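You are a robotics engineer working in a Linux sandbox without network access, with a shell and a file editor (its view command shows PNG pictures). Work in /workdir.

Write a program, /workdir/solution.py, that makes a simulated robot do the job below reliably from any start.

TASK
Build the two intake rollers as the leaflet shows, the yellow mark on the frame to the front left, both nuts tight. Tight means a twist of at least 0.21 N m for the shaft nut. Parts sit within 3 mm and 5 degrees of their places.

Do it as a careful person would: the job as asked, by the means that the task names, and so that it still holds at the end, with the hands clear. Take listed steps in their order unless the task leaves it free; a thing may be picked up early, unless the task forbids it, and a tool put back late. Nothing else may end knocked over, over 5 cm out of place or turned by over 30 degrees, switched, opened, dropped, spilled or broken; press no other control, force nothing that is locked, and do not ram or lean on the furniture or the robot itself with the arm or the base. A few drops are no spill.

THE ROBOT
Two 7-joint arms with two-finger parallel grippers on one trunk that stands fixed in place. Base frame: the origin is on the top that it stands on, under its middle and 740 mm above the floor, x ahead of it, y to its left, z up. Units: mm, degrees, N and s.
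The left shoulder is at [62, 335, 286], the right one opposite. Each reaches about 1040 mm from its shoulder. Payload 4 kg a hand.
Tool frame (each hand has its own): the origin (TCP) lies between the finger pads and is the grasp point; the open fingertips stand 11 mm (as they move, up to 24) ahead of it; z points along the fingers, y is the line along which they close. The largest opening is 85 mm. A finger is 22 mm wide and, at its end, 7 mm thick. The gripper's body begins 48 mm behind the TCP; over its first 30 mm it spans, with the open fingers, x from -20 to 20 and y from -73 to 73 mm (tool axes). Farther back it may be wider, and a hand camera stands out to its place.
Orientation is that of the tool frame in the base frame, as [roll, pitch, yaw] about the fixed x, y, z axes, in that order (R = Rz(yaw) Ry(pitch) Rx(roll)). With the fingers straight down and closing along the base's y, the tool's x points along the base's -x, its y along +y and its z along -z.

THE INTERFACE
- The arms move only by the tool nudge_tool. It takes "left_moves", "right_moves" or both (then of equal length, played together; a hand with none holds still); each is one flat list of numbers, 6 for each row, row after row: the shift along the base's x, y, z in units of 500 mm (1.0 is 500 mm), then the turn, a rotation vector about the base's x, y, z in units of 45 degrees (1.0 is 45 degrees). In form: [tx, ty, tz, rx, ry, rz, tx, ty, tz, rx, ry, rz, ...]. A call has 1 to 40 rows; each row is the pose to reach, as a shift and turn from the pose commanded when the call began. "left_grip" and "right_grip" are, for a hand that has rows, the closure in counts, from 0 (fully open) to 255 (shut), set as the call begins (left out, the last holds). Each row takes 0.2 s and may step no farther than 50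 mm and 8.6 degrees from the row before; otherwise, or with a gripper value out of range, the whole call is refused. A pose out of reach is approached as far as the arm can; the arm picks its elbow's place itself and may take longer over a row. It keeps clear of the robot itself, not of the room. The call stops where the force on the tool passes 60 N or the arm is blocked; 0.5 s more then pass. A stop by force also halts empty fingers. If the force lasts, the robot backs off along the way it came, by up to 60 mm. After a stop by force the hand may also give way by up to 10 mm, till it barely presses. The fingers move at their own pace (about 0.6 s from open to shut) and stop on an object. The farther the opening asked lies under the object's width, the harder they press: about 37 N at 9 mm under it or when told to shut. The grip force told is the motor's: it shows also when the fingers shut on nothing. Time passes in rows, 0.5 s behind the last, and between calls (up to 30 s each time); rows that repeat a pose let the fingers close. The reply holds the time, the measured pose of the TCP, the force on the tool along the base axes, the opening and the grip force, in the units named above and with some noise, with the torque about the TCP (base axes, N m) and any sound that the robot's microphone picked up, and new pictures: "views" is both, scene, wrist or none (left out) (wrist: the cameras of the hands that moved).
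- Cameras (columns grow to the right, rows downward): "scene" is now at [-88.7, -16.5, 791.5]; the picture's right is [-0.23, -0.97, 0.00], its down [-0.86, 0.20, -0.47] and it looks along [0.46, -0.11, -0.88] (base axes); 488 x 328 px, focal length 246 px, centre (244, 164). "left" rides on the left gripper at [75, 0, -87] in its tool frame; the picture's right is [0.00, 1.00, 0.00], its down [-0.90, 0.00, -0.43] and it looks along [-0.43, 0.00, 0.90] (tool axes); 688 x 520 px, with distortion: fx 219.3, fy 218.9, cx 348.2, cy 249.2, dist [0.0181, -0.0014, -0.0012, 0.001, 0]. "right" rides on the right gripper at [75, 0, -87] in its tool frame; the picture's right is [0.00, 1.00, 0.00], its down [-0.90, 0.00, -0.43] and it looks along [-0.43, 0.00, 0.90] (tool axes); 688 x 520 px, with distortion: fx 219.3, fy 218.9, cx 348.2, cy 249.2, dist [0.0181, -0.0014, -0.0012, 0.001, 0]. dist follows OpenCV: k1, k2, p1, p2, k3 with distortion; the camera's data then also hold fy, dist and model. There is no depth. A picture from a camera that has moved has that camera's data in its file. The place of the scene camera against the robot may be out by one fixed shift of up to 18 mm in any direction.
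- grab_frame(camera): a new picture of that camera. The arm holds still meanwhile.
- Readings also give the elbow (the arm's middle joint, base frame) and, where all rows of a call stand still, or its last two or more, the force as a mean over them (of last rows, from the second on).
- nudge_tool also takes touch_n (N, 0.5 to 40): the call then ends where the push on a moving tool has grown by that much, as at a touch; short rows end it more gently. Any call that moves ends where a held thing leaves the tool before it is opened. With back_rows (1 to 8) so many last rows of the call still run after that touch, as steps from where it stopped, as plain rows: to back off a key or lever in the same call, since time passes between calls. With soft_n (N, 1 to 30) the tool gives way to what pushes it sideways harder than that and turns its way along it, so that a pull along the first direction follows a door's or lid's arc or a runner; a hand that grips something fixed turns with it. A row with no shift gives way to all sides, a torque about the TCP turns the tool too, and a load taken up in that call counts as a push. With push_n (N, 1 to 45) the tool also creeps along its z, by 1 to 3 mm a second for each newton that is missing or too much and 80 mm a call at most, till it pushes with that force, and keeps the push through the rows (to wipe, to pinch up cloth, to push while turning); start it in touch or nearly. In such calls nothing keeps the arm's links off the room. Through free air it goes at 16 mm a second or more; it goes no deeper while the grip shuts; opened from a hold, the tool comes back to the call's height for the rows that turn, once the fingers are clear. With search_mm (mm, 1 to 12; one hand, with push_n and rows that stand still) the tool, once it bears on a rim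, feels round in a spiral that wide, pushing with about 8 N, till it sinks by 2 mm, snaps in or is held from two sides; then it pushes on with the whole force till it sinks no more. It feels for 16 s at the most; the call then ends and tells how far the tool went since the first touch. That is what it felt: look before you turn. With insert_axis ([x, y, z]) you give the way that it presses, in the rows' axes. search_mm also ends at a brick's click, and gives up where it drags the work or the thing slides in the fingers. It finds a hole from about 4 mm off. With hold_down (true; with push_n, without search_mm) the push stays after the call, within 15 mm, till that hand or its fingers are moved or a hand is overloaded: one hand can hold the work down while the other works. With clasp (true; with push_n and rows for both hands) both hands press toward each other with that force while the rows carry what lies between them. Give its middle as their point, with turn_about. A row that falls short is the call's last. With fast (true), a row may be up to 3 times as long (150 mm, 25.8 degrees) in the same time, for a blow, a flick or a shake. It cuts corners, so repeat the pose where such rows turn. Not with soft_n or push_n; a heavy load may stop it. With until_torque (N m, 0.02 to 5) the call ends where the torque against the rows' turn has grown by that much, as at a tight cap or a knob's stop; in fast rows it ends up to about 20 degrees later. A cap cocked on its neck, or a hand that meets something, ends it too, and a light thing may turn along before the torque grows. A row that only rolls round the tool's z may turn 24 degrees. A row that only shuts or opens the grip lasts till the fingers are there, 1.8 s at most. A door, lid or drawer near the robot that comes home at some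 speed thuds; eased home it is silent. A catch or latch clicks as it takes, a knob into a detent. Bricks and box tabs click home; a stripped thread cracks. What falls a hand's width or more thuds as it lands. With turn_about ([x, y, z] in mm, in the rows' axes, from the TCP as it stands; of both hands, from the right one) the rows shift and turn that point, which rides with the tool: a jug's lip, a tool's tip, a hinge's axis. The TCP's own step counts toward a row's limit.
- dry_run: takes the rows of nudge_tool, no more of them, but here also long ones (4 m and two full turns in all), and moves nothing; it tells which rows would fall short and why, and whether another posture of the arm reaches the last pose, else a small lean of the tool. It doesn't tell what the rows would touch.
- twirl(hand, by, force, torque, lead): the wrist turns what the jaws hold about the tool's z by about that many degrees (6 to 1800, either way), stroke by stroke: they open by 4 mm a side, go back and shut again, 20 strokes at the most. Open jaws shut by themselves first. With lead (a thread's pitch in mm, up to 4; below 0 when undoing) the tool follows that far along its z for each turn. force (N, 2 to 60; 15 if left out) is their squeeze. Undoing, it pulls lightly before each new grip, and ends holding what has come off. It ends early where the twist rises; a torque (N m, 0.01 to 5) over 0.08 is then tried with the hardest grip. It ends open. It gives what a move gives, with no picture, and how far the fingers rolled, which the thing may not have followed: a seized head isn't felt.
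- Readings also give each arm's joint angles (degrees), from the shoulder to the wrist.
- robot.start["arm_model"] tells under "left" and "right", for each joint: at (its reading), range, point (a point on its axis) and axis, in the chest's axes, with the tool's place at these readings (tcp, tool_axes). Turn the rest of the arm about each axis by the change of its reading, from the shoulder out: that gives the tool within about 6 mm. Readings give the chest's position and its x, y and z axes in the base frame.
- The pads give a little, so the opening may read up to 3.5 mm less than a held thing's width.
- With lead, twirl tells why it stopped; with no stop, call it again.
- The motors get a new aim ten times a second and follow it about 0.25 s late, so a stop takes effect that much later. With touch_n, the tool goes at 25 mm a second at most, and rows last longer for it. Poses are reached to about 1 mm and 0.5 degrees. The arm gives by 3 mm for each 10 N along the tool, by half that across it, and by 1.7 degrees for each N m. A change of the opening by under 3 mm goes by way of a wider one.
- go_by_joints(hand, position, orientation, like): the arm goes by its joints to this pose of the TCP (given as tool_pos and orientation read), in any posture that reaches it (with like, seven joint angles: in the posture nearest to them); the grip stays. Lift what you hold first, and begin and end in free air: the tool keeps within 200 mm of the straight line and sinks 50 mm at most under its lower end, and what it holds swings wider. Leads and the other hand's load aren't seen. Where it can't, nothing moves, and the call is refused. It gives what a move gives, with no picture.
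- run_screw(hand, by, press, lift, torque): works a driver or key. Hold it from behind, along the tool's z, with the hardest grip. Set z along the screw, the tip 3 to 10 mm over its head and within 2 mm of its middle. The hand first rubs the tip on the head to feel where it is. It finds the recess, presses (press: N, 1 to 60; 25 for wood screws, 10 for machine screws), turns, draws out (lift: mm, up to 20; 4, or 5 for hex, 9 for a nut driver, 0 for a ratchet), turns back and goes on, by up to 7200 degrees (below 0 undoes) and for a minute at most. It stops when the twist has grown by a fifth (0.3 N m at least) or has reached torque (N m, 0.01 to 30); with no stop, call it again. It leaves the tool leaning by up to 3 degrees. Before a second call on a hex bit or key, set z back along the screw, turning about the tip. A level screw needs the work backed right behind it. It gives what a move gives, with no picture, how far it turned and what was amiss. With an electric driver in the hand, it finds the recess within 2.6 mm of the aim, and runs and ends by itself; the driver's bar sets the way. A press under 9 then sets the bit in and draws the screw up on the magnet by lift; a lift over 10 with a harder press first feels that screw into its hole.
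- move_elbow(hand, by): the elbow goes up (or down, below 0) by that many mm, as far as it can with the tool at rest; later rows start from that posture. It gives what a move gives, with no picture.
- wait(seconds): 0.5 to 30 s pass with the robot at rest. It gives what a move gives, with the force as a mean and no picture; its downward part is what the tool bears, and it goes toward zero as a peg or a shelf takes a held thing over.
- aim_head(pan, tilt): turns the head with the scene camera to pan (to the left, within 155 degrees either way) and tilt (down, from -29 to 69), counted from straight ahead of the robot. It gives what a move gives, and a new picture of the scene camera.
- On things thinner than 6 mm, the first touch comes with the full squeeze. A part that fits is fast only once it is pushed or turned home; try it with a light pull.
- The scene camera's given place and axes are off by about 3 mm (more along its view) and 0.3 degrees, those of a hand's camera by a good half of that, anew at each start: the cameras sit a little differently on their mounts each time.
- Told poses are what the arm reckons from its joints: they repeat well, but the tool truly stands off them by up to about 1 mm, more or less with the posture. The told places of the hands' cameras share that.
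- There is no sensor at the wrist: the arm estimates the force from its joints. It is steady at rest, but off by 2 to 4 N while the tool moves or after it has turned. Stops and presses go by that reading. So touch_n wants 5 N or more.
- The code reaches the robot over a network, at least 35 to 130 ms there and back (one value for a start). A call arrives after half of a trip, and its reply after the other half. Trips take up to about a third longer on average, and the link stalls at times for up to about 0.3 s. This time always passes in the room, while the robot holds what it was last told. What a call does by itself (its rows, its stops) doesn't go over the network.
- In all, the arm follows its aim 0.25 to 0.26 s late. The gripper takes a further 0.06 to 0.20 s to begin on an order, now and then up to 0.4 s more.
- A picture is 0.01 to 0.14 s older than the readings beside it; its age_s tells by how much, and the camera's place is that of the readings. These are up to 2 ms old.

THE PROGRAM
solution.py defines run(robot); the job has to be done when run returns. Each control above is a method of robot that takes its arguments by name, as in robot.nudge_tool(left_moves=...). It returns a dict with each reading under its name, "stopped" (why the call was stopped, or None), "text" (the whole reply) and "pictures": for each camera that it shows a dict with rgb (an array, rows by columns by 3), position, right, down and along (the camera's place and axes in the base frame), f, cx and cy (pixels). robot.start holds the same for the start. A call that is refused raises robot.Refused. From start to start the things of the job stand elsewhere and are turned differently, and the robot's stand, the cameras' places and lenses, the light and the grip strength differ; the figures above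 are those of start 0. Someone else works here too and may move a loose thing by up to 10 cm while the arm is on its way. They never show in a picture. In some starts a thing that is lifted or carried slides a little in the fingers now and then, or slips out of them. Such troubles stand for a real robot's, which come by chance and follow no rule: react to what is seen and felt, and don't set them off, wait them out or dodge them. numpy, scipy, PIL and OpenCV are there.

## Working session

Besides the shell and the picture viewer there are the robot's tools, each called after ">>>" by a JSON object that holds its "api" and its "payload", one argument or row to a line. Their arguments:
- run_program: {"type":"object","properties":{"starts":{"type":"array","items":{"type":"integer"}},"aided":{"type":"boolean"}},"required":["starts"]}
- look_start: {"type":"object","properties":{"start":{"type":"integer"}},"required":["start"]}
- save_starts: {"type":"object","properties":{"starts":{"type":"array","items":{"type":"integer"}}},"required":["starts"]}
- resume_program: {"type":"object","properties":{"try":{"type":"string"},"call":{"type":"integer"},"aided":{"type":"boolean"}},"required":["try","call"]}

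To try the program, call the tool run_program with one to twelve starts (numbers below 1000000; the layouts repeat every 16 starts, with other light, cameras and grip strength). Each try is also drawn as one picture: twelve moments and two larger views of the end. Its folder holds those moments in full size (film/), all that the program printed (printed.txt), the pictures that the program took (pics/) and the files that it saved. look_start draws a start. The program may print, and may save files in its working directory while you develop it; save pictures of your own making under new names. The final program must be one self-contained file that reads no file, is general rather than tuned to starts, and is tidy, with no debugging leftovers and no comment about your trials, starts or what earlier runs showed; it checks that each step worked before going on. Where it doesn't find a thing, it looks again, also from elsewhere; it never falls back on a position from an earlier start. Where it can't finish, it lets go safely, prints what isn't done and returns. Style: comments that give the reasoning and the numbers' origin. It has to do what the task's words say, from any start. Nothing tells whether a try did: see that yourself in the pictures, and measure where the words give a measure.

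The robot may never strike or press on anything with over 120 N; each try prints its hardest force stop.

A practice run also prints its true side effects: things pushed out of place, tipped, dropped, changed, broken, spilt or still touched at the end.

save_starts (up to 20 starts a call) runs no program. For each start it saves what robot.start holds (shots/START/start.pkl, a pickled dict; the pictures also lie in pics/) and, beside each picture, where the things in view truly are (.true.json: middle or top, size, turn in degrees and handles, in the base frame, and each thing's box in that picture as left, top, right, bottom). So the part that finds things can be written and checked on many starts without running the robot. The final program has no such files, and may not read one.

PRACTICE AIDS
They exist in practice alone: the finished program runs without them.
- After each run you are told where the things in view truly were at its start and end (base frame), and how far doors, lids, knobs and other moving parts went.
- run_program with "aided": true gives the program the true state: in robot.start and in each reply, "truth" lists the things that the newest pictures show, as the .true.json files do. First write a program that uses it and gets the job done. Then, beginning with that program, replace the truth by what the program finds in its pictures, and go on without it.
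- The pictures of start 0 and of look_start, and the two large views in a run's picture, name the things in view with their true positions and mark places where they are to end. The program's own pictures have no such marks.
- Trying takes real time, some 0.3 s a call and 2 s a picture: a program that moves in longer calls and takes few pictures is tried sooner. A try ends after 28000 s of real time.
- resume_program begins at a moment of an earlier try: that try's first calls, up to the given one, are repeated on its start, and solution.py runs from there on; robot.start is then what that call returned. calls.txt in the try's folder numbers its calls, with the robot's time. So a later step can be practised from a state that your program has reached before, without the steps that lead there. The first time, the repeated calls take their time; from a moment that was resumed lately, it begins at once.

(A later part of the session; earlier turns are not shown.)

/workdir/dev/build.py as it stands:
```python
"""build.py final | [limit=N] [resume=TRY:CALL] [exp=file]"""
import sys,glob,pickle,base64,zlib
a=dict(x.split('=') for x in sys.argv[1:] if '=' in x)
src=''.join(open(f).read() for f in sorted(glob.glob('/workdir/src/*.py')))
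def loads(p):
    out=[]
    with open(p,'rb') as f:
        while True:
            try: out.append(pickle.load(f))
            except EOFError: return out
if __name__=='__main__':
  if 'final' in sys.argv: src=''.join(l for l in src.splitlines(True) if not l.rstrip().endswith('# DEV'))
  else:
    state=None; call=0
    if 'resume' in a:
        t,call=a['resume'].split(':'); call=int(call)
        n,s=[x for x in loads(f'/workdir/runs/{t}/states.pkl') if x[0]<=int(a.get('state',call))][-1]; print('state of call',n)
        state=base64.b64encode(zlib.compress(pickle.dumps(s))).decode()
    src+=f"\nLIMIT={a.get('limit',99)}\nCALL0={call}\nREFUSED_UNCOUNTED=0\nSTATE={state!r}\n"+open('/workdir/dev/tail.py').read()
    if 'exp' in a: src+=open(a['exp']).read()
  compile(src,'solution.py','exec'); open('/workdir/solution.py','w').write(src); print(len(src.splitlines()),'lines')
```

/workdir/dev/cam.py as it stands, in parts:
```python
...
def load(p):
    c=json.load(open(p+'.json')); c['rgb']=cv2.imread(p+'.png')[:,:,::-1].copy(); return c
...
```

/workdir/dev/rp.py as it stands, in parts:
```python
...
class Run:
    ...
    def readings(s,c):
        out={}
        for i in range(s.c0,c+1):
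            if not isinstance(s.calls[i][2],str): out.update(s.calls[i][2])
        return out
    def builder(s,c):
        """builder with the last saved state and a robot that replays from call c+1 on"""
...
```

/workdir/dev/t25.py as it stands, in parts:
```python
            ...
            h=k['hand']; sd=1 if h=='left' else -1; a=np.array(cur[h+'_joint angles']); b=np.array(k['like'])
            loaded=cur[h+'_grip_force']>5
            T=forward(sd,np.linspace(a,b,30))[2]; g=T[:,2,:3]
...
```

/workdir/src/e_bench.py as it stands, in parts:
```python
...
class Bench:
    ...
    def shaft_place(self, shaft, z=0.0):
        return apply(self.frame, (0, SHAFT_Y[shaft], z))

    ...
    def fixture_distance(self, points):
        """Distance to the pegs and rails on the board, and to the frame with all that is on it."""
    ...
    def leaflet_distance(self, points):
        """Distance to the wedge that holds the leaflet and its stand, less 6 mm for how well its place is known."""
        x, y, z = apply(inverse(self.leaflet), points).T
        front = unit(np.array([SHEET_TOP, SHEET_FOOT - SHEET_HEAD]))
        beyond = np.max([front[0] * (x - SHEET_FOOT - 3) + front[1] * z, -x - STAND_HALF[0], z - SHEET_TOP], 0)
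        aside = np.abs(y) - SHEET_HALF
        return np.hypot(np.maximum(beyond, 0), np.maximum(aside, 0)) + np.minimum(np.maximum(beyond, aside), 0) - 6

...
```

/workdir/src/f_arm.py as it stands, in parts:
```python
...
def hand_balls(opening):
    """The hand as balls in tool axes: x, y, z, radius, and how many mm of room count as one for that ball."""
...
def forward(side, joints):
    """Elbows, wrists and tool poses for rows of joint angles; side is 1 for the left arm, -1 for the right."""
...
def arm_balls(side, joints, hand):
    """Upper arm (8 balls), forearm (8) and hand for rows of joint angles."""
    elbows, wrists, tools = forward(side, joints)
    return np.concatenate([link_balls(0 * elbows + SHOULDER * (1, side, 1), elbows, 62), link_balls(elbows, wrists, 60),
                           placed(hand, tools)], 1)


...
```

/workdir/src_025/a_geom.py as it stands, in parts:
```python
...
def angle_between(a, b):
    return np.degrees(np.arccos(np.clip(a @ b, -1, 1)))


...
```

```bash
cd /workdir/dev && cat log.sh; cat rp.py; ./log.sh 029_start12 | grep -n -B25 -A12 "stopped" | cut -c1-260 | sed -n 1,90p
```

```text
#!/bin/bash
sed -e 's/ (left hand)//; s/ (right hand)//; s/: the force on the tool changed by as much.*tool got/ TOUCH/; s/, /,/g; s/  */ /g; s/-0\.0\b/0/g; s/\.0\b//g; s/nudge //; s/ left / L /; s/ right / R /; s/'"'"'//g' /workdir/runs/$1/log.txt
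"""recorded runs: R=Run('012_start1'); R.view(call); R.builder(call)"""
from lib import *
import lib
from build import loads
class Run:
    def __init__(s,name):
        s.name=name; s.dir=f'/workdir/runs/{name}'; rs=loads(s.dir+'/replies.pkl')
        s.c0=int([l for l in open(s.dir+'/solution.py') if l.startswith('CALL0=')][0][6:])
        s.calls={s.c0+i:r for i,r in enumerate(rs)}
        n=sum(r[0]=='grab_frame' for r in rs)
        files=sorted(glob.glob(s.dir+'/pics/*.png'),key=lambda f:int(os.path.basename(f).split('_')[0]))[-n:]
        s.files=dict(zip([c for c,r in s.calls.items() if r[0]=='grab_frame'],files))
        s.states=loads(s.dir+'/states.pkl') if os.path.exists(s.dir+'/states.pkl') else []
    def pic(s,c): return cam.load(s.files[c][:-4])
    def reply(s,c):
        r=s.calls[c][2]
        if isinstance(r,str): return r
        r=dict(r)
        if c in s.files: r['pictures']={s.calls[c][1]['camera']:s.pic(c)}
        return r
    def readings(s,c):
        out={}
        for i in range(s.c0,c+1):
            if not isinstance(s.calls[i][2],str): out.update(s.calls[i][2])
        return out
    def builder(s,c):
        """builder with the last saved state and a robot that replays from call c+1 on"""
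        class Robot:
            class Refused(Exception): pass
            start=s.readings(c); n=c
            def __getattr__(r,name):
                def f(**k):
                    r.n+=1
                    if r.n not in s.calls or s.calls[r.n][0]!=name: raise SystemExit(f'replay diverged at {r.n}')
                    x=s.reply(r.n)
                    if isinstance(x,str): raise r.Refused(x)
                    return x
                return f
        b=Builder(Robot()); st=[x[1] for x in s.states if x[0]<=c]
        if st:
            st=pickle.loads(pickle.dumps(st[-1]))
            def un(d):
                if d is None: return None
                p=Part(d['kind'],d['pose']); vars(p).update(d); return p
            b.bench=Bench(None,None,None); vars(b.bench).update(st['bench']); b.bench.parts=[un(p) for p in st['parts']]; b.planner=Planner(b.bench,b.arms)
            for a,(o,g,l) in zip(b.arms,st['arms']): a.offset,a.gain,a.load=o,g,un(l)
        return b
    def view(s,c):
        b=s.builder(c-1); arm=b.arms[s.calls[c][1]['camera']=='right']; arm.load=None
        v=b.look(arm); v.tool=arm.tool; v.b=b; v.arm=arm; return v
if __name__=='__main__':   # rp.py cols scale crop TRY:call,call ...
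    ims=[]
    for a in sys.argv[4:]:
        t,cs=a.split(':'); R=Run(t)
        for c in eval('['+cs+']'):
            im=R.pic(c)['rgb']
            if sys.argv[3]!='-': x0,y0,x1,y1=map(int,sys.argv[3].split(',')); im=im[y0:y1,x0:x1]
            sc=float(sys.argv[2]); ims.append(label(cv2.resize(im,None,fx=sc,fy=sc,interpolation=cv2.INTER_CUBIC if sc>1 else cv2.INTER_AREA),f'{t} #{c}'))
    sheet(ims,int(sys.argv[1]))
122-#83 t172 go_by R -> [729 -373.8 297.9] F [0.3 -3.4 -3.3] op 85.20 [-0.7 -0.1 -1 0.2 0.6 -0.3 -0.1]
123-#84 t174 go_by R -> [672.8 126.1 228.1] F [-0.8 -4 -4] op 85.20 [-0.2 -0.1 -0.4 0 0.6 0 -0.3]
124-#85 t176 R 5 [-7.5 -79.4 -129.6 0.2 -0.1 0] {right_grip: 62} -> [665.8 47.2 98.5] F [0 -3.9 -3.3] op 64.00
125-#86 pic right
126-#87 t178 R 3 [7.9 79.1 0 -0.1 0 0.1] -> [674.5 125.9 98.4] F [-0.6 -3.5 -2.7] op 64.00
127-#88 pic right
128-board [-0.2 -1.3] 0.63
129-found ((orange [675 130.4 21.5] 0.00 22.22 0.99))
130-travel R [674.6 126 38.5] cost 0.00 [0] () [24 55 0 46 -37 63 72] [24 67 0 56 -47 47 90]
131-#89 t182 R 2 [0.1 0.1 -19.9 -0.1 0.1 -0.1] {right_grip: 62} -> [674.4 125.4 78.9] F [-1.1 -2.4 -2.3] op 64.00
132-#90 t185 R 10 [0.2 0.6 -40.4 -0.1 0.1 -0.1] {touch_n: 8} -> [674.9 126.2 38.7] F [2.2 0.7 0.6] op 64.00
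133-#91 t187 R 2 [0 0 0 0 0 0] {right_grip: 132} -> [674.9 126.2 39] F [2.1 -1.2 2.3] op 50.40
134-#92 t188 R 4 [-0.3 -0.2 59.5 -0.1 0 0.3] -> [673.8 126.7 97.3] F [0.9 -0.5 -0.4] op 50.40
135-#93 pic right
136-held orange [-7.5 0.7 17.1] moved [0.8 0.4 -0.6] [-1 0.1 -1] 0.77
137-travel R [523.6 30 69.3] cost 0.00 [17.1] (1 2 2) [18 40 0 77 -42 69 107] [18 53 0 84 -50 55 124]
138-#94 t191 go_by R -> [608.6 60.6 99.4] F [2.5 0.9 -0.9] op 50.40 [-1.2 0.2 -2.6 -0.1 2.3 -0.7 -0.9]
139-#95 t193 R 5 [-0.5 0.2 128.6 -0.1 0 0] -> [607.6 60.7 228.8] F [0.9 -0.2 -1.7] op 50.40
140-#96 t194 R 4 [-84 -30.7 -0.8 -0.1 0 0.1] -> [523.3 30 227.3] F [1.9 0.8 -0.1] op 50.40
141-#97 t195 R 3 [0.3 0 -23.7 0.2 0.1 0.1] -> [523.6 30 203.3] F [1.9 0.1 2] op 50.40
142-#98 pic right
143-held orange [-7.1 0.8 16.6] moved [0.1 0 0.7] [0.4 0.1 -0.1] 0.72
144-tip shares (0.82 0.97 0.76 0.53)
145-tip [0.9 0.2 0]
146-#99 t197 R 5 [0.7 0.4 -19.4 -0.6 0 0] {touch_n: 8} -> [524.2 30.6 184.7] F [-0.9 0.5 -2.1] op 50.40
147:#100 t199 R 7 [0.1 -0.2 -17.8 -0.1 0 0] {touch_n: 6} -> [524.7 30.2 172.7] F [-0.7 -0.5 -1.3] op 50.40 stopped in row 6 TOUCH
148-entry [0.4 -0.2] -1.17 [-0.7 -0.5 -1.3]
149-#101 t202 R 13 [0 0 0 0 0 0] {push_n: 4,insert_axis: [0,0,-1]} -> [524.2 30.4 166.1] F [0.7 -0.2 2] op 50.40
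150-entry [-0.1 0] -7.77 [0.7 -0.2 2]
151-#102 t207 R 21 [0 0 -99.5 0 0 0] {touch_n: 10} -> [524.5 30.1 68.3] F [-2.5 -1.5 3.4] op 50.40
152-seat 1.73 [-2.5 -1.5 3.4]
153-#103 t209 R 2 [0 0 0 0 0 0] {right_grip: 72} -> [524.4 30.1 68.3] F [-1.3 0.1 -1.1] op 61.20
154-#104 t210 R 3 [0 0 30 0 0 0] -> [525.1 31.2 96.5] F [-1.4 0.7 -4.2] op 61.20
155-#105 t212 R 8 [0 0 131.5 0 0 0] -> [525 30.5 228] F [-1.4 0 -2.8] op 61.20
156-== checkpoint 105 (2 2) clock 212.30 real 352
157-travel R [573 -40.5 40.6] cost 0.00 [0] (2) [11 44 0 68 -39 77 109] [11 59 0 76 -45 60 126]
158-#106 t218 R 4 [48 -71 0 -0.8 -0.2 0.4] -> [572.7 -40.9 227.2] F [-2.1 1 -2.5] op 61.20
159-#107 t220 R 5 [25.1 -75.7 -126.6 0.2 -0.2 0.1] {right_grip: 148} -> [597.9 -116.1 101.8] F [-1.5 -0.7 -3.1] op 36.40
--
208-#139 t271 R 4 [-45.1 78.2 0.2 0.1 0 0.1] -> [525.1 28.6 227.8] F [0 0.1 0] op 21.20
209-#140 t273 R 3 [0.1 -0.3 -22.5 0.1 0 0.1] -> [525.7 27.6 205.5] F [-1.3 0.4 0.7] op 21.20
210-#141 pic right
211-held short [-7.2 0.8 20.5] moved [-0.1 0 2.5] [0.7 0.3 -0.1] 0.74
212-tip shares (0.98 0.83 0.50 0.69)
213-tip [0.1 0 0]
214-#142 t275 R 6 [-0.4 0.9 -21.6 -0.5 -0.3 0.2] {touch_n: 8} -> [524.6 29.3 183.8] F [0.7 -0.5 -0.8] op 21.20
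215-#143 t277 R 7 [0.7 -0.8 -16.9 -0.1 0.2 -0.4] {touch_n: 6} -> [525.9 28.4 166.9] F [-0.4 0.8 1.1] op 21.20
216-entry [0.6 -0.1] -6.96 [-0.4 0.8 1.1]
217-#144 t281 R 17 [0 0 -76.8 0 0 0] {touch_n: 10} -> [525.6 27.7 90.1] F [1.1 -0.5 0.4] op 21.20
218-seat 0.01 [1.1 -0.5 0.4]
219-#145 t282 R 2 [0 0 0 0 0 0] {right_grip: 157} -> [525.6 27.7 90.2] F [1 -0.4 0.2] op 32.50
220-#146 t283 R 3 [0 0 30 0 0 0] -> [526 28.8 120.6] F [0.1 -1.6 -1.2] op 32.50
221-#147 t285 R 7 [0 0 107.4 0 0 0] -> [525.7 28 227.6] F [-1.4 -0.2 -1.9] op 32.50
222-== checkpoint 147 (3 3) clock 285.00 real 467
223-travel R [506.1 -122 38.5] cost 0.00 [0] (2) [3 34 0 87 -38 74 121] [3 52 0 94 -46 55 140]
224-#148 t289 R 5 [-19.6 -150 0.4 -0.2 0.1 -3.1] -> [505.6 -122.3 228.2] F [0.7 1.3 -0.4] op 32.50
225-#149 t291 R 5 [25.3 -75.8 -129.7 -0.2 -0.4 -0.2] {right_grip: 62} -> [531.3 -197.8 97.6] F [0 -0.2 -1.1] op 64.30
226-#150 pic right
227-#151 t292 R 3 [-25.2 75.8 0.9 -0.1 0 0.2] -> [506.3 -122.1 99.7] F [-0.4 -0.6 -0.9] op 64.30
228-#152 pic right
229-board [0 0] 0.74
230-found ((orange [505.6 -118.6 21.5] 0.00 28.73 1.01))
231-travel R [507 -122.8 38.5] cost 0.00 [0] () [3 34 0 87 -38 74 121] [3 52 0 94 -46 55 139]
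232-#153 t296 R 2 [0.7 -0.7 -21.2 0.2 0.1 -0.1] {right_grip: 62} -> [506.5 -122.6 77.3] F [0.6 -0.3 -2.1] op 64.30
233:#154 t298 R 9 [0.5 -0.2 -38.8 0.1 -0.1 0.2] {touch_n: 8} -> [508.7 -121.6 47.1] F [-1.2 -2.1 0.2] op 64.30 stopped in row 9 TOUCH
234-== TROUBLE orange a finger met something on the way down
235-#155 t301 R 11 [0 0 180.9 0 0 0] -> [507.6 -122 228.2] F [-0.7 -1.1 -0.5] op 64.30
236-travel R [522.7 -174.5 216.6] cost 32.00 [0] (2) [10 31 0 81 -15 74 115] [10 32 0 82 -15 72 116]
237-#156 t303 R 5 [15.1 -52.5 -0.2 -21 -9.4 12] -> [523.7 -174.6 228] F [-1 0.9 1.2] op 64.30
238-#157 t304 R 2 [-1 0.1 -11.4 0 0 -0.3] {right_grip: 0} -> [522 -174.7 216.2] F [-0.5 0.4 1.5] op 85.20
239-#158 pic right
240-board [0.1 -0.1] 0.94
241-found ((orange [549.1 -79.4 21.5] 0.00 33.40 0.96) (short [540.7 -215.3 10.6] 90.00 43.31 0.92))
242-travel R [551.4 -83.2 38.5] cost 0.00 [0] (2 2) [8 45 0 66 -35 86 120] [8 60 0 74 -38 68 133]
243-#159 t310 R 2 [0 0 11.8 0 0 0] -> [521.9 -174.4 228.6] F [-1.2 -0.1 -0.2] op 85.20
244-#160 t311 R 5 [29.5 91.2 -0.6 19.9 11.5 0.2] -> [551.1 -83.4 227.9] F [-0.7 -0.4 0.3] op 85.20
245-#161 t313 R 5 [40.3 -69.1 -129.4 0 0.1 0] {right_grip: 62} -> [591.9 -152.5 98.1] F [-1.6 -0.4 2.2] op 64.30
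--
468-#309 t567 L 9 [0 0 -36.5 0 0 0] {touch_n: 10} -> [526 40.6 131.2] F [1.6 0.6 4] op 50.40
469-seat 1.10 [1.6 0.6 4]
470-#310 t568 L 2 [0 0 0 0 0 0] {left_grip: 72} -> [525.8 40.6 130] F [2.2 0.3 1.1] op 61.20
471-#311 t569 L 3 [0 0 30 0 0 0] -> [525.9 40.3 160.6] F [1.2 -0.3 -0.1] op 61.20
472-#312 t571 L 5 [0 0 67.4 0 0 0] -> [525.9 40.2 227.9] F [2.7 -0.1 0.9] op 61.20
473-== checkpoint 312 (6 6) clock 570.70 real 1021
474-travel L [237.1 -343.6 29] cost 58.00 [0] (1 1 1) [66 54 0 40 -21 80 -105] [66 64 0 55 -25 57 -94]
475-#313 t574 go_by L -> [732.3 -222 401.4] F [0.9 -1 1] op 61.20 [-0.2 0 -0.2 -0.1 0.3 -0.3 -0.3]
476-#314 t578 go_by L -> [729.1 -267.6 360.2] F [0 1.6 1.3] op 61.20 [0.4 -0.1 1.4 0.1 -2.2 -0.4 1.2]
477-#315 t582 go_by L -> [237 -343.4 227.9] F [1.2 1.2 0.3] op 61.20 [-0.2 -0.3 -0.4 0.5 0.4 -0.5 0]
478-#316 t584 L 6 [-60.3 -52.6 -138.9 0.1 0.1 -0.1] {left_grip: 148} -> [176.9 -396.2 89.5] F [-0.1 0.6 -0.1] op 36.00
479-#317 pic left
```

```bash
cd /workdir && sed -n 1,175p src/e_bench.py
```

```text
# ---------------------------------------------------------------------------------------------------------------------
# The model of the table, and finding the loose parts on it
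# ---------------------------------------------------------------------------------------------------------------------

SIGHTING = 0.55         # least score of a part; in plain view one gets 0.7 to 0.95, a corner or a shadow up to 0.55
COLOURED = 0.15         # what wheels and plate get for their colour, which nothing else on the table has


def box_distance(points, half, top, middle=(0, 0)):
    """Distance to an upright block that stands on the table; below zero inside."""
    beyond = np.c_[np.abs(points[:, :2] - middle) - half, points[:, 2] - top]
    return np.linalg.norm(np.maximum(beyond, 0), axis=1) + np.minimum(beyond.max(1), 0)


def post_distance(points, radius, top, middle=(0, 0), bottom=-100.0):
    out = np.linalg.norm(points[:, :2] - middle, axis=1) - radius
    over = np.maximum(points[:, 2] - top, bottom - points[:, 2])
    return np.hypot(np.maximum(out, 0), np.maximum(over, 0)) + np.minimum(np.maximum(out, over), 0)


def post_points(radius, bottom, top, middle):
    return np.vstack([circle(radius, z, 12, middle)[:, :3] for z in np.linspace(bottom, top, 4)])


class Part:
    """A loose part: its pose has z along the bore; score tells how sure the sighting is."""

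    def __init__(self, kind, where, score=1.0):
        self.kind, self.pose, self.score = kind, where, score
        self.width = None       # the opening that the fingers read while they hold it
        self.tries = 0          # at its shaft, in that grip

    @property
    def place(self):
        return self.pose[:3, 3]

    def distance(self, points):
        local, half = apply(inverse(self.pose), points), HEIGHT[self.kind] / 2
        if self.kind == 'plate':
            return box_distance(np.abs(local), PLATE_HALF, half)
        return post_distance(local, RADIUS[self.kind], half, bottom=-half)


class Bench:
    """All that is known of the table: the fixed things, the loose parts and what is on the shafts."""

    def __init__(self, board, frame, leaflet):
        self.board, self.frame, self.leaflet = board, frame, leaflet
        self.parts = []
        self.stacks = ([], [])

    def stack_top(self, shaft):
        return SEAT_Z + sum(HEIGHT[kind] for kind in self.stacks[shaft])

    def shaft_place(self, shaft, z=0.0):
        return apply(self.frame, (0, SHAFT_Y[shaft], z))

    def unbuilt(self, kind):
        """How many of a kind are not on the shafts yet. The plate is on both."""
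        counts = [stack.count(kind) for stack in self.stacks]
        return KIT[kind] - (max(counts) if kind == 'plate' else sum(counts))

    @property
    def built(self):
        return sum(KIT[kind] - self.unbuilt(kind) for kind in KIT)

    def put(self, kind, shaft):
        for stack in self.stacks if kind == 'plate' else [self.stacks[shaft]]:
            stack.append(kind)

    def loose(self, kind):
        return [part for part in self.parts if part.kind == kind]

    def likeliest(self, parts):
        """Of some sightings, the best: no more of a kind than can still be loose."""
        parts = sorted(parts, key=lambda part: -part.score)
        return [part for kind in KIT for part in [part for part in parts if part.kind == kind][:self.unbuilt(kind)]]

    def support(self, points, beyond=3.0):
        """Height of the surface under points. No flat part has its middle within 3 mm outside an edge."""
        on_board = (np.abs(apply(inverse(self.board), points)[..., :2]) < np.add(BOARD_HALF, beyond)).all(-1)
        on_frame = (np.abs(apply(inverse(self.frame), points)[..., :2]) < np.add(FRAME_HALF, beyond)).all(-1)
        return np.where(on_frame, FRAME_TOP, on_board * BOARD_TOP)

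    def fixture_distance(self, points):
        """Distance to the pegs and rails on the board, and to the frame with all that is on it."""
        local = apply(inverse(self.board), points)
        found = [post_distance(local, PEG_RADIUS, PEG_TOP, peg) for peg in PEGS]
        found += [box_distance(local, RAIL_HALF, RAIL_TOP, rail) for rail in RAILS]
        local = apply(inverse(self.frame), points)
        found.append(box_distance(local, FRAME_HALF, FRAME_TOP))
        for shaft, y in enumerate(SHAFT_Y):
            found += [post_distance(local, radius, top, (0, y)) for radius, top in self.profile(shaft)]
        return np.min(found, 0)

    def leaflet_distance(self, points):
        """Distance to the wedge that holds the leaflet and its stand, less 6 mm for how well its place is known."""
        x, y, z = apply(inverse(self.leaflet), points).T
        front = unit(np.array([SHEET_TOP, SHEET_FOOT - SHEET_HEAD]))
        beyond = np.max([front[0] * (x - SHEET_FOOT - 3) + front[1] * z, -x - STAND_HALF[0], z - SHEET_TOP], 0)
        aside = np.abs(y) - SHEET_HALF
        return np.hypot(np.maximum(beyond, 0), np.maximum(aside, 0)) + np.minimum(np.maximum(beyond, aside), 0) - 6

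    def profile(self, shaft):
        """A shaft with its rings as (radius, top) of posts."""
        tops, z = {7.4: HEX_TOP, 4.0: TIP_Z}, SEAT_Z
        for kind in self.stacks[shaft]:
            z += HEIGHT[kind]
            tops[RADIUS.get(kind, PLATE_HALF[0])] = z
        return list(tops.items())

    def way_out(self, part):
        """The shift that brings a loose part 3 mm clear of a roller that overhangs it."""
        for shaft in (0, 1):
            axis = self.shaft_place(shaft, part.place[2])
            lack = max(self.profile(shaft))[0] + 3 - part.distance(axis[None])[0]
            if lack > 0:
                return unit(part.place - axis) * lack
        return np.zeros(3)

    def cover(self, view):
        """Mark in a picture what the leaflet and the rollers hide, so that their colours aren't taken for parts."""
        sheet = polygon(SHEET + np.sign(SHEET - SHEET.mean(0)) * (5, 8, 4), step=20)[:, :3]
        view.cover(apply(self.leaflet, np.vstack([sheet, SHEET, rectangle(np.add(STAND_HALF, 8), 3, 6)[:, :3]])))
        for shaft, y in enumerate(SHAFT_Y):
            for radius, top in self.profile(shaft) + [(15.0, SEAT_Z)]:
                view.cover(apply(self.frame, post_points(radius + 3, SEAT_Z, top + 2, (0, y))))


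def disc(radius):
    span = np.arange(-int(radius), int(radius) + 1)
    inside = np.hypot(span[:, None], span) <= radius
    return (inside / inside.sum()).astype(np.float32)


def colour_spots(views, bench, middle, half):
    """For each kind, the places (best first) where the views agree on a patch of its colour and size."""
    cell = 3.0
    xs, ys = (np.arange(m - h - 30, m + h + 30, cell) for m, h in zip(middle, half))
    flat = lattice(xs, ys, [0])[:, :2]
    wanted = ((np.abs(flat - middle) < half) & (np.abs(flat - TABLE) < TABLE_HALF)).all(1).reshape(len(xs), -1)
    points = apply(bench.board, lattice(xs, ys, [0])).reshape(len(xs), len(ys), 3)
    points[..., 2] = cv2.blur(bench.support(points), (5, 5))
    spots = {}
    for kind in KIT:
        # Of a white spacer only the top stands out; the others show their colour all over.
        level = points + UP * (22 if kind == 'long' else 10)
        radius = RADIUS.get(kind, 45.0) / cell
        total, weights = np.zeros(points.shape[:2]), 0.02
        for view in views:
            seen, rgb = view.sees(level), view.colours(level)
            if not seen.any():
                continue
            like = (likeness(kind, rgb, ground_colour(kind, rgb, seen)) * seen).astype(np.float32)
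            if kind == 'long':      # the board's label is just as white
                rays = level - view.position
                behind = view.position + rays * (BOARD_TOP - view.position[2]) / rays[..., 2:]
                like *= (np.abs(apply(inverse(bench.board), behind)[..., :2] - LABEL) > np.add(LABEL_HALF, 2)).any(-1)
            weight = ramp(cv2.blur(seen.astype(np.float32), (7, 7)), 0.5, 1.0)
            weight = weight * (400 / np.linalg.norm(level - view.position, axis=-1)) ** 4
            total += weight * (cv2.filter2D(like, -1, disc(radius)) - cv2.filter2D(like, -1, disc(2 * radius))) / 0.75
            weights = weights + weight
        score = total / weights
        highest = ndimage.maximum_filter(score, int(RADIUS.get(kind, 90.0) / cell) + 4)
        peaks = (score == highest) & (score > 0.06) & wanted
        spots[kind] = sorted(zip(score[peaks], points[peaks] + 10 * UP), key=lambda spot: -spot[0])
    return spots


def ground_colour(kind, rgb, seen):
    """A map in 3 mm cells with the spacers rubbed out: by a median for dark ones, by an opening for light ones."""
    if kind not in ('short', 'long'):
        return None
    nearest = ndimage.distance_transform_edt(~seen, return_distances=False, return_indices=True)
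    halved = np.clip(rgb[tuple(nearest)] / 2, 1, 255).astype(np.uint8)
```

```bash
cd /workdir/dev && ./log.sh 029_start12 | awk '/^#316 /,/^#332 /' | cut -c1-330; cat > t30.py <<'E'
from rp import *
R=Run('029_start12')
for c in range(323,331):
    n,k,r=R.calls[c]
    print(c,n,{a:(np.round(b,1).tolist() if isinstance(b,list) and len(b)<10 else '') for a,b in k.items()})
    if not isinstance(r,str) and 'left_joint angles' in r: print('   ',r['left_joint angles'],r['left_tool_pos'],r['left_orientation'],r['left_wrist_force'],r['left_torque'], r['stopped'])
b=R.builder(323)
print(b.bench.frame, [b.bench.shaft_place(i) for i in (0,1)])
E
python3 t30.py
```

```text
#316 t584 L 6 [-60.3 -52.6 -138.9 0.1 0.1 -0.1] {left_grip: 148} -> [176.9 -396.2 89.5] F [-0.1 0.6 -0.1] op 36.00
#317 pic left
#318 t585 L 3 [60.2 52.6 -0.5 -0.1 0.1 0] -> [237.1 -343.2 89.2] F [-0.2 1.3 0.5] op 36.00
#319 pic left
board [-1.9 -1] 0.63
found ((plate [233.4 -255 26] 0.00 44.95 1.00) (short [234 -349.1 10.6] 90.00 9.58 0.92))
travel L [238.6 -345.3 29] cost 58.00 [0] () [66 55 0 37 -21 82 -104] [66 65 0 53 -25 58 -93]
#320 t587 L 2 [1.5 -2.1 -20.2 -0.1 -0.2 -1.4] {left_grip: 148} -> [238.1 -345.6 68.3] F [0.2 1.1 0] op 36.00
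#321 t590 L 9 [0.5 0.3 -39.3 -0.1 -0.2 0.2] {touch_n: 8} -> [238.9 -345.1 29] F [0.2 -0.4 0.2] op 36.00
#322 t591 L 2 [0 0 0 0 0 0] {left_grip: 220} -> [238.9 -345 28.9] F [0 0 0.4] op 21.20
#323 t592 L 5 [-0.3 -0.3 60.1 0 0.3 0.1] -> [238 -345.2 89.5] F [-0.1 -0.3 -0.6] op 21.20
#324 pic left
held short [1.6 0.6 17.5] moved [1.5 0.4 1.5] [0 0 0] 0.89
travel L [642.6 151 35.2] cost 0.00 [0] (2 1) [-9 67 0 66 -60 81 134] [-9 73 0 64 -60 79 137]
#325 t595 L 5 [0 0 138.5 0 0 0] -> [238.4 -345.4 228.1] F [-0.1 -0.4 1] op 21.20
#326 t606 go_by L -> [596.4 20.8 148.5] F [3.1 1.5 0.5] op 21.20 [14.4 -20.5 -6 21.6 3.5 -30.5 -17.7] stops so far: 1,the hardest at 62 N stopped: the force on the tool passed its limit at 62 N (the readings are from after the stop); the commanded pose is now the measured one
== TROUBLE short the arm was stopped: stopped: the force on the tool passed its limit at 62 N (the readings are from after the stop); the commanded pose is now the measured one
#327 t608 L 5 [0 0 79.5 0 0 0] -> [593.6 17.4 227.4] F [1.2 0.5 -1.2] op 21.20 stops so far: 1,the hardest at 62 N
#328 pic left
held short [0.5 -0.2 17.7] moved [0.8 0.6 -0.9] [-0.3 0 0] 0.95
travel L [635.1 150.1 35.2] cost 0.00 [0] (1) [-30 62 -35 96 -59 37 138] [-30 70 -35 94 -60 35 144]
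#329 t610 go_by L -> [628.2 88 148.7] F [0.8 -2.9 -1.2] op 21.20 [15.8 -12 10.6 -3.7 3.1 4.3 -18] stops so far: 2,the hardest at 72 N stopped: the force on the tool passed its limit at 72 N (the readings are from after the stop); the commanded pose is now the measured one
== TROUBLE short the arm was stopped: stopped: the force on the tool passed its limit at 72 N (the readings are from after the stop); the commanded pose is now the measured one
#330 t612 L 5 [0 0 79.3 0 0 0] -> [629.5 90.7 228] F [3.4 -2.1 -0.8] op 21.20 stops so far: 2,the hardest at 72 N
#331 pic left
held short [0.7 0 17.8] moved [-0.1 -0.2 0.1] [0 0 0] 0.96
travel L [341.1 -147.5 35.2] cost 0.00 [0] (1 1) [89 55 0 100 78 64 -152] [89 63 0 98 81 63 -159]
#332 t620 go_by L -> [527.3 -131.6 444.8] F [0.2 -1.5 -0.2] op 21.20 [0 0.4 0.2 -0.7 -0.5 0.5 0.5] stops so far: 2,the hardest at 72 N
323 nudge_tool {'left_moves': ''}
    [65.0, 60.6, -2.2, 51.2, -21.8, 63.8, -96.6] [238.0, -345.2, 89.5] [-179.9, 22.2, 39.6] [-0.1, -0.3, -0.6] [-0.04, -0.09, -0.07] None
324 grab_frame {'camera': ''}
325 nudge_tool {'left_moves': ''}
    [65.5, 54.9, -1.1, 37.5, -20.7, 81.9, -103.7] [238.4, -345.4, 228.1] [-179.9, 22.2, 39.6] [-0.1, -0.4, 1.0] [-0.14, -0.17, 0.11] None
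326 go_by_joints {'hand': '', 'position': [642.6, 151.0, 95.2], 'orientation': [-180.0, -62.0, -96.0], 'like': [-8.6, 66.6, 0.0, 65.8, -59.8, 81.2, 133.8]}
    [5.8, 46.1, -6.0, 87.4, -56.3, 50.7, 116.1] [596.4, 20.8, 148.5] [-179.9, -45.9, -86.7] [3.1, 1.5, 0.5] [-0.32, -0.09, -0.18] stopped (left hand): the force on the tool passed its limit at 62 N (the readings are from after the stop); the commanded pose is now the measured one
327 nudge_tool {'left_moves': ''}
    [7.7, 39.2, -3.2, 83.7, -52.8, 58.2, 106.7] [593.6, 17.4, 227.4] [179.9, -46.2, -86.9] [1.2, 0.5, -1.2] [-0.48, -0.24, -0.08] None
328 grab_frame {'camera': ''}
329 go_by_joints {'hand': '', 'position': [635.1, 150.1, 95.2], 'orientation': [180.0, -62.0, -72.0], 'like': [-30.4, 62.2, -35.0, 95.8, -59.3, 37.1, 137.6]}
    [-14.6, 50.2, -24.4, 92.1, -56.2, 41.4, 119.6] [628.2, 88.0, 148.7] [177.7, -53.5, -73.8] [0.8, -2.9, -1.2] [-0.16, -0.41, 0.01] stopped (left hand): the force on the tool passed its limit at 72 N (the readings are from after the stop); the commanded pose is now the measured one
330 nudge_tool {'left_moves': ''}
    [-15.0, 42.8, -23.5, 88.9, -52.8, 49.0, 110.6] [629.5, 90.7, 228.0] [178.0, -54.8, -74.7] [3.4, -2.1, -0.8] [-0.13, -0.1, -0.22] None
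[[  0.71   0.71   0.   485.1 ]
 [ -0.71   0.71   0.    -2.64]
 [  0.     0.     1.     0.  ]
 [  0.     0.     0.     1.  ]] [array([446.23, -41.55,   0.  ]), array([523.96,  36.28,   0.  ])]
```

```bash
cd /workdir/dev && cat > t30.py <<'E'
from rp import *
R=Run('029_start12')
b=R.builder(323); P=b.planner; arm=b.arms[0]
print(b.bench.stacks)
for c in (326,329):
    q0=np.array(R.readings(c-1)['left_joint angles']); q1=np.array(R.calls[c][1]['like'])
    print(R.calls[c][2]['clock']-R.readings(c-1)['clock'], np.abs(q1-q0).max()/23+1.4)
    print(R.calls[c][2]['text'][-400:])
    path=np.linspace(q0,q1,21)
    e,w,t=forward(1,path)
    balls=arm_balls(1,path,hand_balls(21))
    for i in range(21):
        d=b.bench.fixture_distance(balls[i,:,:3])-balls[i,:,3]
        l=b.bench.leaflet_distance(balls[i,:,:3])-balls[i,:,3]
        print(i,t[i,:3,3].round(),Rotation.from_matrix(t[i,:3,:3]).as_euler('xyz',degrees=True).round(),'fix',d.min().round(),d.argmin(),'leaf',l.min().round(),l.argmin())
    q=np.array(R.readings(c)['left_joint angles']); bb=arm_balls(1,q,hand_balls(21))[0]
    d=b.bench.fixture_distance(bb[:,:3])-bb[:,3]; l=b.bench.leaflet_distance(bb[:,:3])-bb[:,3]
    print('stop',d.min(),d.argmin(),l.min(),l.argmin(),len(bb))
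print(b.bench.leaflet)
E
python3 t30.py; tail -30 ../runs/029_start12/printed.txt | cut -c1-200; ls ../runs/029_start12
```

```text
(['long', 'green', 'short', 'orange', 'short', 'green'], ['short', 'orange', 'short', 'green', 'short', 'orange'])
11.399999999999977 11.724838648953746
.1, 3.0, 84.9, -36.7, 56.0, 112.5]
right_elbow: [-12.0, -412.8, 692.0]
chest position: [0.1, -0.0, 285.7]
chest axes: [[1.0, 0.0002, 0.0], [-0.0002, 1.0, -0.0001], [0.0, 0.0001, 1.0]]
head pan, tilt: [-8.0, 56.2]
stops so far: 1, the hardest at 62 N
stopped (left hand): the force on the tool passed its limit at 62 N (the readings are from after the stop); the commanded pose is now the measured one
0 [ 239. -345.  228.] [-180.   22.   40.] fix 183.0 44 leaf -6.0 1
1 [ 271. -330.  217.] [177.  24.  31.] fix 169.0 44 leaf -7.0 1
2 [ 301. -313.  206.] [174.  25.  23.] fix 159.0 44 leaf -8.0 1
3 [ 330. -294.  196.] [170.  25.  15.] fix 152.0 44 leaf -8.0 1
4 [ 358. -275.  186.] [166.  26.   7.] fix 135.0 44 leaf -9.0 1
5 [ 384. -254.  177.] [161.  25.  -2.] fix 125.0 44 leaf -9.0 1
6 [ 410. -233.  168.] [156.  23. -10.] fix 101.0 64 leaf -9.0 1
7 [ 434. -210.  161.] [151.  20. -17.] fix 78.0 63 leaf -8.0 1
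8 [ 457. -187.  153.] [146.  17. -24.] fix 60.0 63 leaf -8.0 1
9 [ 479. -163.  146.] [142.  12. -30.] fix 53.0 63 leaf -7.0 1
10 [ 500. -138.  140.] [139.   6. -35.] fix 57.0 63 leaf -6.0 1
11 [ 519. -112.  134.] [136.  -0. -39.] fix 54.0 64 leaf -5.0 1
12 [538. -86. 128.] [135.  -7. -43.] fix 43.0 66 leaf -3.0 1
13 [555. -58. 123.] [134. -15. -46.] fix 37.0 66 leaf -2.0 1
14 [571. -30. 118.] [134. -22. -49.] fix 31.0 38 leaf 0.0 1
15 [586.  -2. 114.] [135. -30. -53.] fix 20.0 37 leaf 2.0 1
16 [600.  27. 110.] [138. -38. -57.] fix 20.0 36 leaf 4.0 2
17 [613.  57. 106.] [143. -46. -62.] fix 37.0 36 leaf 3.0 2
18 [624.  88. 102.] [151. -53. -69.] fix 59.0 19 leaf 2.0 2
19 [634. 119.  99.] [163. -59. -81.] fix 75.0 42 leaf 1.0 2
20 [643. 151.  95.] [-180.  -62.  -96.] fix 72.0 62 leaf -0.0 2
stop 14.175549502186875 38 12.090034058364097 1 73
2.3999999999999773 3.0565646259983
.1, 3.0, 84.9, -36.7, 55.9, 112.5]
right_elbow: [-12.0, -412.8, 692.0]
chest position: [-0.0, 0.2, 285.7]
chest axes: [[1.0, 0.0009, 0.0001], [-0.0009, 1.0, 0.0], [-0.0001, 0.0, 1.0]]
head pan, tilt: [-8.0, 56.2]
stops so far: 2, the hardest at 72 N
stopped (left hand): the force on the tool passed its limit at 72 N (the readings are from after the stop); the commanded pose is now the measured one
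0 [594.  19. 227.] [180. -46. -87.] fix 63.0 32 leaf 15.0 1
1 [598.  26. 216.] [180. -47. -86.] fix 57.0 36 leaf 15.0 1
2 [602.  32. 206.] [179. -47. -86.] fix 52.0 36 leaf 15.0 1
3 [605.  39. 196.] [179. -48. -85.] fix 48.0 37 leaf 16.0 1
4 [608.  45. 187.] [179. -49. -84.] fix 47.0 37 leaf 16.0 1
5 [611.  52. 178.] [179. -49. -83.] fix 47.0 37 leaf 17.0 1
6 [613.  59. 169.] [179. -50. -83.] fix 50.0 37 leaf 18.0 1
7 [616.  65. 161.] [179. -51. -82.] fix 51.0 32 leaf 18.0 1
8 [618.  72. 153.] [179. -52. -81.] fix 52.0 32 leaf 19.0 1
9 [620.  79. 145.] [178. -52. -80.] fix 53.0 36 leaf 20.0 1
10 [622.  85. 138.] [178. -53. -80.] fix 55.0 36 leaf 21.0 1
11 [623.  92. 132.] [178. -54. -79.] fix 58.0 36 leaf 22.0 1
12 [625.  98. 126.] [178. -55. -78.] fix 62.0 37 leaf 24.0 1
13 [626. 105. 120.] [178. -56. -77.] fix 66.0 37 leaf 22.0 2
14 [628. 111. 115.] [179. -57. -76.] fix 71.0 37 leaf 20.0 2
15 [629. 118. 111.] [179. -57. -76.] fix 76.0 37 leaf 18.0 2
16 [630. 124. 106.] [179. -58. -75.] fix 82.0 37 leaf 16.0 2
17 [632. 131. 103.] [179. -59. -74.] fix 85.0 42 leaf 19.0 2
18 [633. 137. 100.] [179. -60. -73.] fix 83.0 62 leaf 22.0 2
19 [634. 143.  97.] [180. -61. -73.] fix 79.0 62 leaf 25.0 2
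20 [635. 150.  95.] [180. -62. -72.] fix 76.0 61 leaf 28.0 2
stop 62.99786810277409 37 23.79436379811557 1 73
[[  0.61   0.79   0.   234.01]
 [ -0.79   0.61   0.   199.17]
 [  0.     0.     1.     0.  ]
 [  0.     0.     0.     1.  ]]
orange wheel: a finger met something on the way down
short spacer: the arm was stopped: stopped (left hand): the force on the tool passed its limit at 62 N (the readings are from after the stop); the commanded pose is now the measured one
short spacer: the arm was stopped: stopped (left hand): the force on the tool passed its limit at 72 N (the readings are from after the stop); the commanded pose is now the measured one
short spacer: the frame is not in sight
short spacer: the stud was not where it should be
drop plate 29; side plate: the part slipped out of the fingers
drop plate 63; side plate: the part slipped out of the fingers
side plate: no hand can get at the part
side plate: no hand can get at the part
side plate: no hand can get at the part
side plate: no hand can get at the part
side plate: no hand can get at the part
side plate: no hand can get at the part
FAILED plate the side plate could not be put on
drop nut 33; shaft nut: the part slipped out of the fingers
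drop nut 68; shaft nut: the part slipped out of the fingers
drop nut 65; shaft nut: the part slipped out of the fingers
shaft nut: no hand can get at the part
shaft nut: no hand can get at the part
shaft nut: no hand can get at the part
shaft nut: no hand can get at the part
shaft nut: no hand can get at the part
shaft nut: no hand can get at the part
shaft nut: no hand can get at the part
FAILED nut the shaft nut could not be put on
calls.txt
film
film.png
log.txt
pics
printed.txt
replies.pkl
solution.py
states.pkl
```

```bash
cd /workdir/dev && python3 rp.py 2 1 - 029_start12:328,331 && grep -n "^ *32[5-9]\|^ *330" ../runs/029_start12/calls.txt | cut -c1-250
```

```text
325:325 594.9 s nudge_tool
326:326 606.3 s go_by_joints
327:327 607.9 s nudge_tool
328:328 608.0 s grab_frame
329:329 610.3 s go_by_joints
330:330 611.9 s nudge_tool
```

View /workdir/dev/a.png

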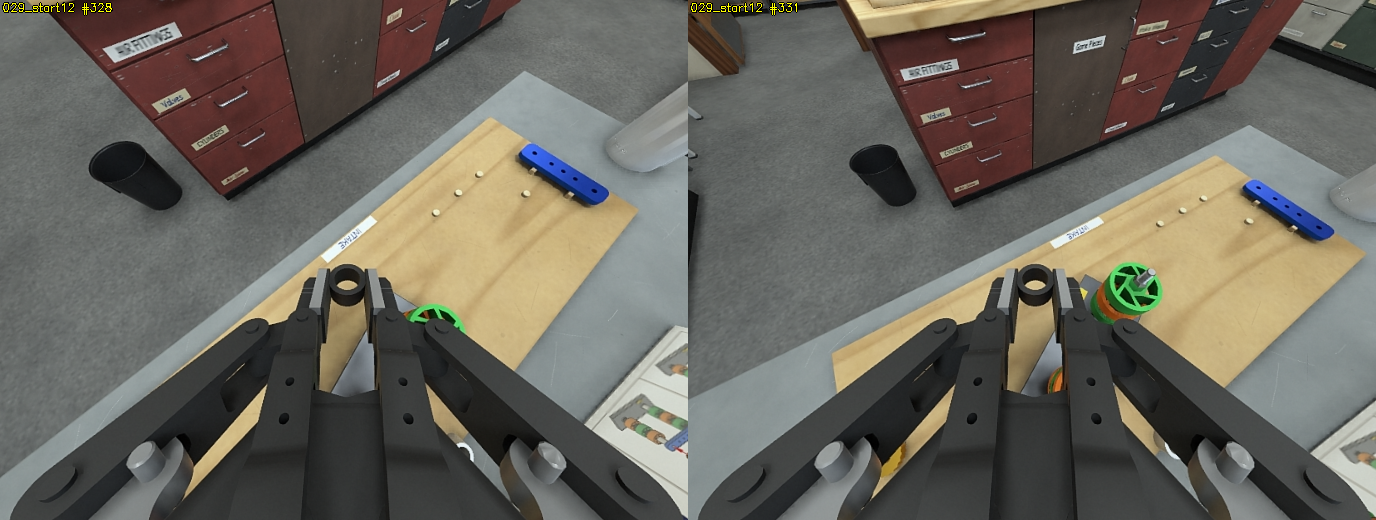

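```bash
cd /workdir/dev && cat > t31.py <<'E'
from rp import *
rows=[]
for d in sorted(glob.glob('/workdir/runs/02[5-9]_*')):
    name=os.path.basename(d)
    try: R=Run(name)
    except Exception as e: continue
    last={}
    for c,(n,k,r) in R.calls.items():
        if n=='go_by_joints' and 'clock' in last:
            h=k['hand']; q0=np.array(last[h+'_joint angles']); q1=np.array(k['like'])
            side=1 if h=='left' else -1
            t=forward(side,np.linspace(q0,q1,30))[2]
            tilt=np.degrees(np.arccos(-t[:,2,2]))
            # angle of gravity in tool axes vs ends
            g=t[:,2,:3]
            dev=max(min(angle_between(x,g[0]),angle_between(x,g[-1])) for x in g)
            dev0=max(angle_between(x,g[0]) for x in g)
            if isinstance(r,str): rows.append((name,c,np.abs(q1-q0).max(),-1,last[h+'_grip_force'],dev,dev0,0)); continue
            rows.append((name,c,np.abs(q1-q0).max(),r['clock']-last['clock'],last[h+'_grip_force'],dev,dev0,prevn=='go_by_joints' or prevn=='nudge_tool'))
        if not isinstance(r,str): last.update(r)
        prevn=n
pickle.dump(rows,open('G.pkl','wb'))
a=np.array([r[2:] for r in rows],float)
import matplotlib; matplotlib.use('Agg'); import matplotlib.pyplot as plt
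fig,ax=plt.subplots(1,2,figsize=(13,5))
for m,cl in ((a[:,2]<5,'b'),(a[:,2]>=5,'r')):
    ax[0].scatter(a[m,0],a[m,1]-a[m,0]/23,c=cl,s=6); ax[1].scatter(a[m,3],a[m,1]-a[m,0]/23,c=cl,s=6)
plt.savefig('a.png',dpi=80)
print(len(rows), sum(a[:,1]<0))
for r in rows:
    if r[4]>5 and r[5]>25: print(r[0],r[1],np.round(r[2:],1), round(r[3]-r[2]/23,1))
E
python3 t31.py 2>&1 | tail -50
```

```text
/workdir/dev/t31.py:13: RuntimeWarning: invalid value encountered in arccos
  tilt=np.degrees(np.arccos(-t[:,2,2]))
Traceback (most recent call last):
  File "/workdir/dev/t31.py", line 24, in <module>
    import matplotlib; matplotlib.use('Agg'); import matplotlib.pyplot as plt
    ^^^^^^^^^^^^^^^^^
ModuleNotFoundError: No module named 'matplotlib'
```

```bash
cd /workdir/dev && cat > t32.py <<'E'
import pickle, numpy as np
rows=pickle.load(open('G.pkl','rb'))
a=np.array([r[2:] for r in rows],float)
print(len(rows), sum(a[:,1]<0))
ex=a[:,1]-a[:,0]/23
for lo,hi in ((0,20),(20,45),(45,90),(90,135),(135,180),(180,400)):
    for held in (0,1):
        m=(a[:,0]>=lo)&(a[:,0]<hi)&((a[:,2]>5)==held)&(a[:,1]>0)
        if m.any(): print(lo,hi,held,m.sum(),np.percentile(ex[m],[0,10,50,90,100]).round(1))
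for r in rows:
    if r[4]>5 and r[5]>20: print(r[0],r[1],np.round(r[2:],1), round(r[3]-r[2]/23,1))
E
python3 t32.py
```

```text
1813 0
0 20 0 5 [0.7 0.7 0.8 0.9 0.9]
0 20 1 236 [0.7 0.8 1.1 1.4 2.1]
20 45 0 367 [ 0.6  0.8  1.   1.7 17.1]
20 45 1 167 [0.7 0.9 1.2 1.5 2. ]
45 90 0 848 [ 0.5  0.8  1.   1.8 16.8]
45 90 1 59 [0.7 1.  1.3 1.7 2. ]
90 135 0 73 [0.5 0.8 1.5 1.7 4.8]
90 135 1 10 [1.5 1.6 1.9 2.8 3.2]
135 180 0 33 [1.7 1.7 1.9 2.  3.5]
135 180 1 2 [3.1 3.2 3.4 3.7 3.7]
180 400 0 12 [1.9 2.  2.1 2.3 2.4]
180 400 1 1 [1.1 1.1 1.1 1.1 1.1]
025_start32 338 [149.   10.2  23.9  55.1  83.8   0. ] 3.7
025_start33 290 [65.   4.3 26.1 23.7 45.5  0. ] 1.5
025_start33 291 [64.9  4.1 26.4 31.4 62.7  1. ] 1.3
025_start34 225 [89.8  4.6 38.2 22.2 41.   0. ] 0.7
026_start1 272 [47.5  2.9 27.2 27.6 55.9  1. ] 0.8
026_start1 343 [148.5   9.6  27.6  54.7  83.7   1. ] 3.1
026_start2 267 [84.7  5.4 30.9 24.9 45.8  0. ] 1.7
026_start2 268 [84.7  5.  30.8 29.3 57.7  1. ] 1.3
026_start2 385 [122.9   7.4  29.5  21.5  32.6   0. ] 2.1
026_start2 386 [119.8   6.8  29.   44.9  81.8   1. ] 1.6
026_start3 332 [49.9  2.9 23.  23.9 48.4  1. ] 0.7
026_start5 278 [76.9  5.  35.2 28.8 53.7  0. ] 1.7
026_start5 279 [74.6  4.5 35.2 28.6 57.2  1. ] 1.3
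026_start5 403 [53.2  3.8 34.3 21.3 41.2  0. ] 1.5
026_start5 404 [54.   3.4 34.6 21.6 43.1  1. ] 1.1
026_start5 456 [56.   4.1 34.3 27.5 52.8  0. ] 1.7
026_start5 457 [55.8  3.5 33.9 23.  46.7  1. ] 1.1
028_start7 384 [122.3   6.9  36.2  25.1  47.    1. ] 1.6
028_start7 385 [123.    7.   36.5  23.2  41.4   1. ] 1.7
028_start7 812 [60.8  4.1 30.2 21.8 42.1  0. ] 1.5
028_start7 813 [36.5  2.5 30.2 20.9 42.   1. ] 0.9
028_start7 852 [62.   4.1 30.2 22.2 41.9  0. ] 1.4
028_start7 853 [28.5  2.4 30.3 20.8 42.1  1. ] 1.2
028_start8 308 [110.6   6.7  24.   24.7  38.3   1. ] 1.9
028_start8 309 [110.7   6.3  24.   22.1  37.4   1. ] 1.5
029_start12 238 [48.9  3.9 21.1 21.7 42.1  0. ] 1.8
029_start12 239 [22.8  2.  21.4 21.2 42.2  1. ] 1.0
029_start12 326 [237.5  11.4  22.7  56.9  84.2   1. ] 1.1
029_start12 333 [132.    8.9  23.   21.8  21.8   1. ] 3.2
029_start12 364 [102.8   6.4  22.5  23.5  31.6   1. ] 1.9
029_start14 297 [72.8  5.2 36.3 38.3 77.9  0. ] 2.0
029_start14 298 [70.7  4.3 34.6 26.5 50.2  1. ] 1.2
029_start14 299 [69.5  4.3 42.3 26.4 52.2  1. ] 1.3
029_start14 300 [69.2  4.3 42.4 31.2 64.3  1. ] 1.3
029_start14 616 [41.2  2.8 39.9 29.7 60.1  1. ] 1.0
```

```bash
cd /workdir/dev && cat > t33.py <<'E'
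from rp import *
for d in sorted(glob.glob('/workdir/runs/02[0-9]_*')):
    name=os.path.basename(d)
    try: R=Run(name); b=R.builder(max(R.calls))
    except Exception as e: continue
    if not b.bench: continue
    best=np.full(4,1e9)
    for c,(n,k,r) in R.calls.items():
        if isinstance(r,str) or 'left_joint angles' not in r: continue
        for h,s in (('left',1),('right',-1)):
            e=np.array(r[h+'_elbow']); sh=np.array([62,335*s,286.])
            p=sh+(e-sh)*np.arange(4)[:,None]/7
            best=np.minimum(best,b.bench.leaflet_distance(p)+6)
    print(name,best.round())
E
python3 t33.py
```

```text
020_start16 [144.  93.  69.  93.]
020_start17 [129.  77.  80. 109.]
020_start18 [129.  83.  69.  80.]
020_start19 [132.  80.  81. 109.]
021_start17 [129.  76.  70.  95.]
021_start18 [129.  85.  68.  83.]
021_start28 [112.  58.  55.  73.]
021_start29 [103.  60.  60.  80.]
021_start30 [106.  56.  69.  94.]
021_start31 [99. 77. 76. 86.]
021_start36 [151.  97.  57.  76.]
021_start38 [150.  95.  61.  82.]
025_start32 [142.  89.  69.  94.]
025_start33 [130.  77.  80. 109.]
025_start34 [129.  83.  70.  81.]
025_start35 [132.  80.  77.  96.]
027_start37 [136.  80.  60.  80.]
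027_start39 [92. 68. 79. 87.]
027_start40 [ 98.  55.  80. 100.]
027_start41 [122.  66.  59.  78.]
028_start10 [153.  98.  62.  83.]
028_start6 [149.  93.  64.  76.]
028_start7 [91. 56. 68. 77.]
028_start8 [96. 46. 62. 83.]
029_start11 [102.  49.  58.  77.]
029_start12 [113.  56.  59.  78.]
029_start13 [103.  60.  61.  81.]
029_start14 [105.  52.  63.  85.]
```

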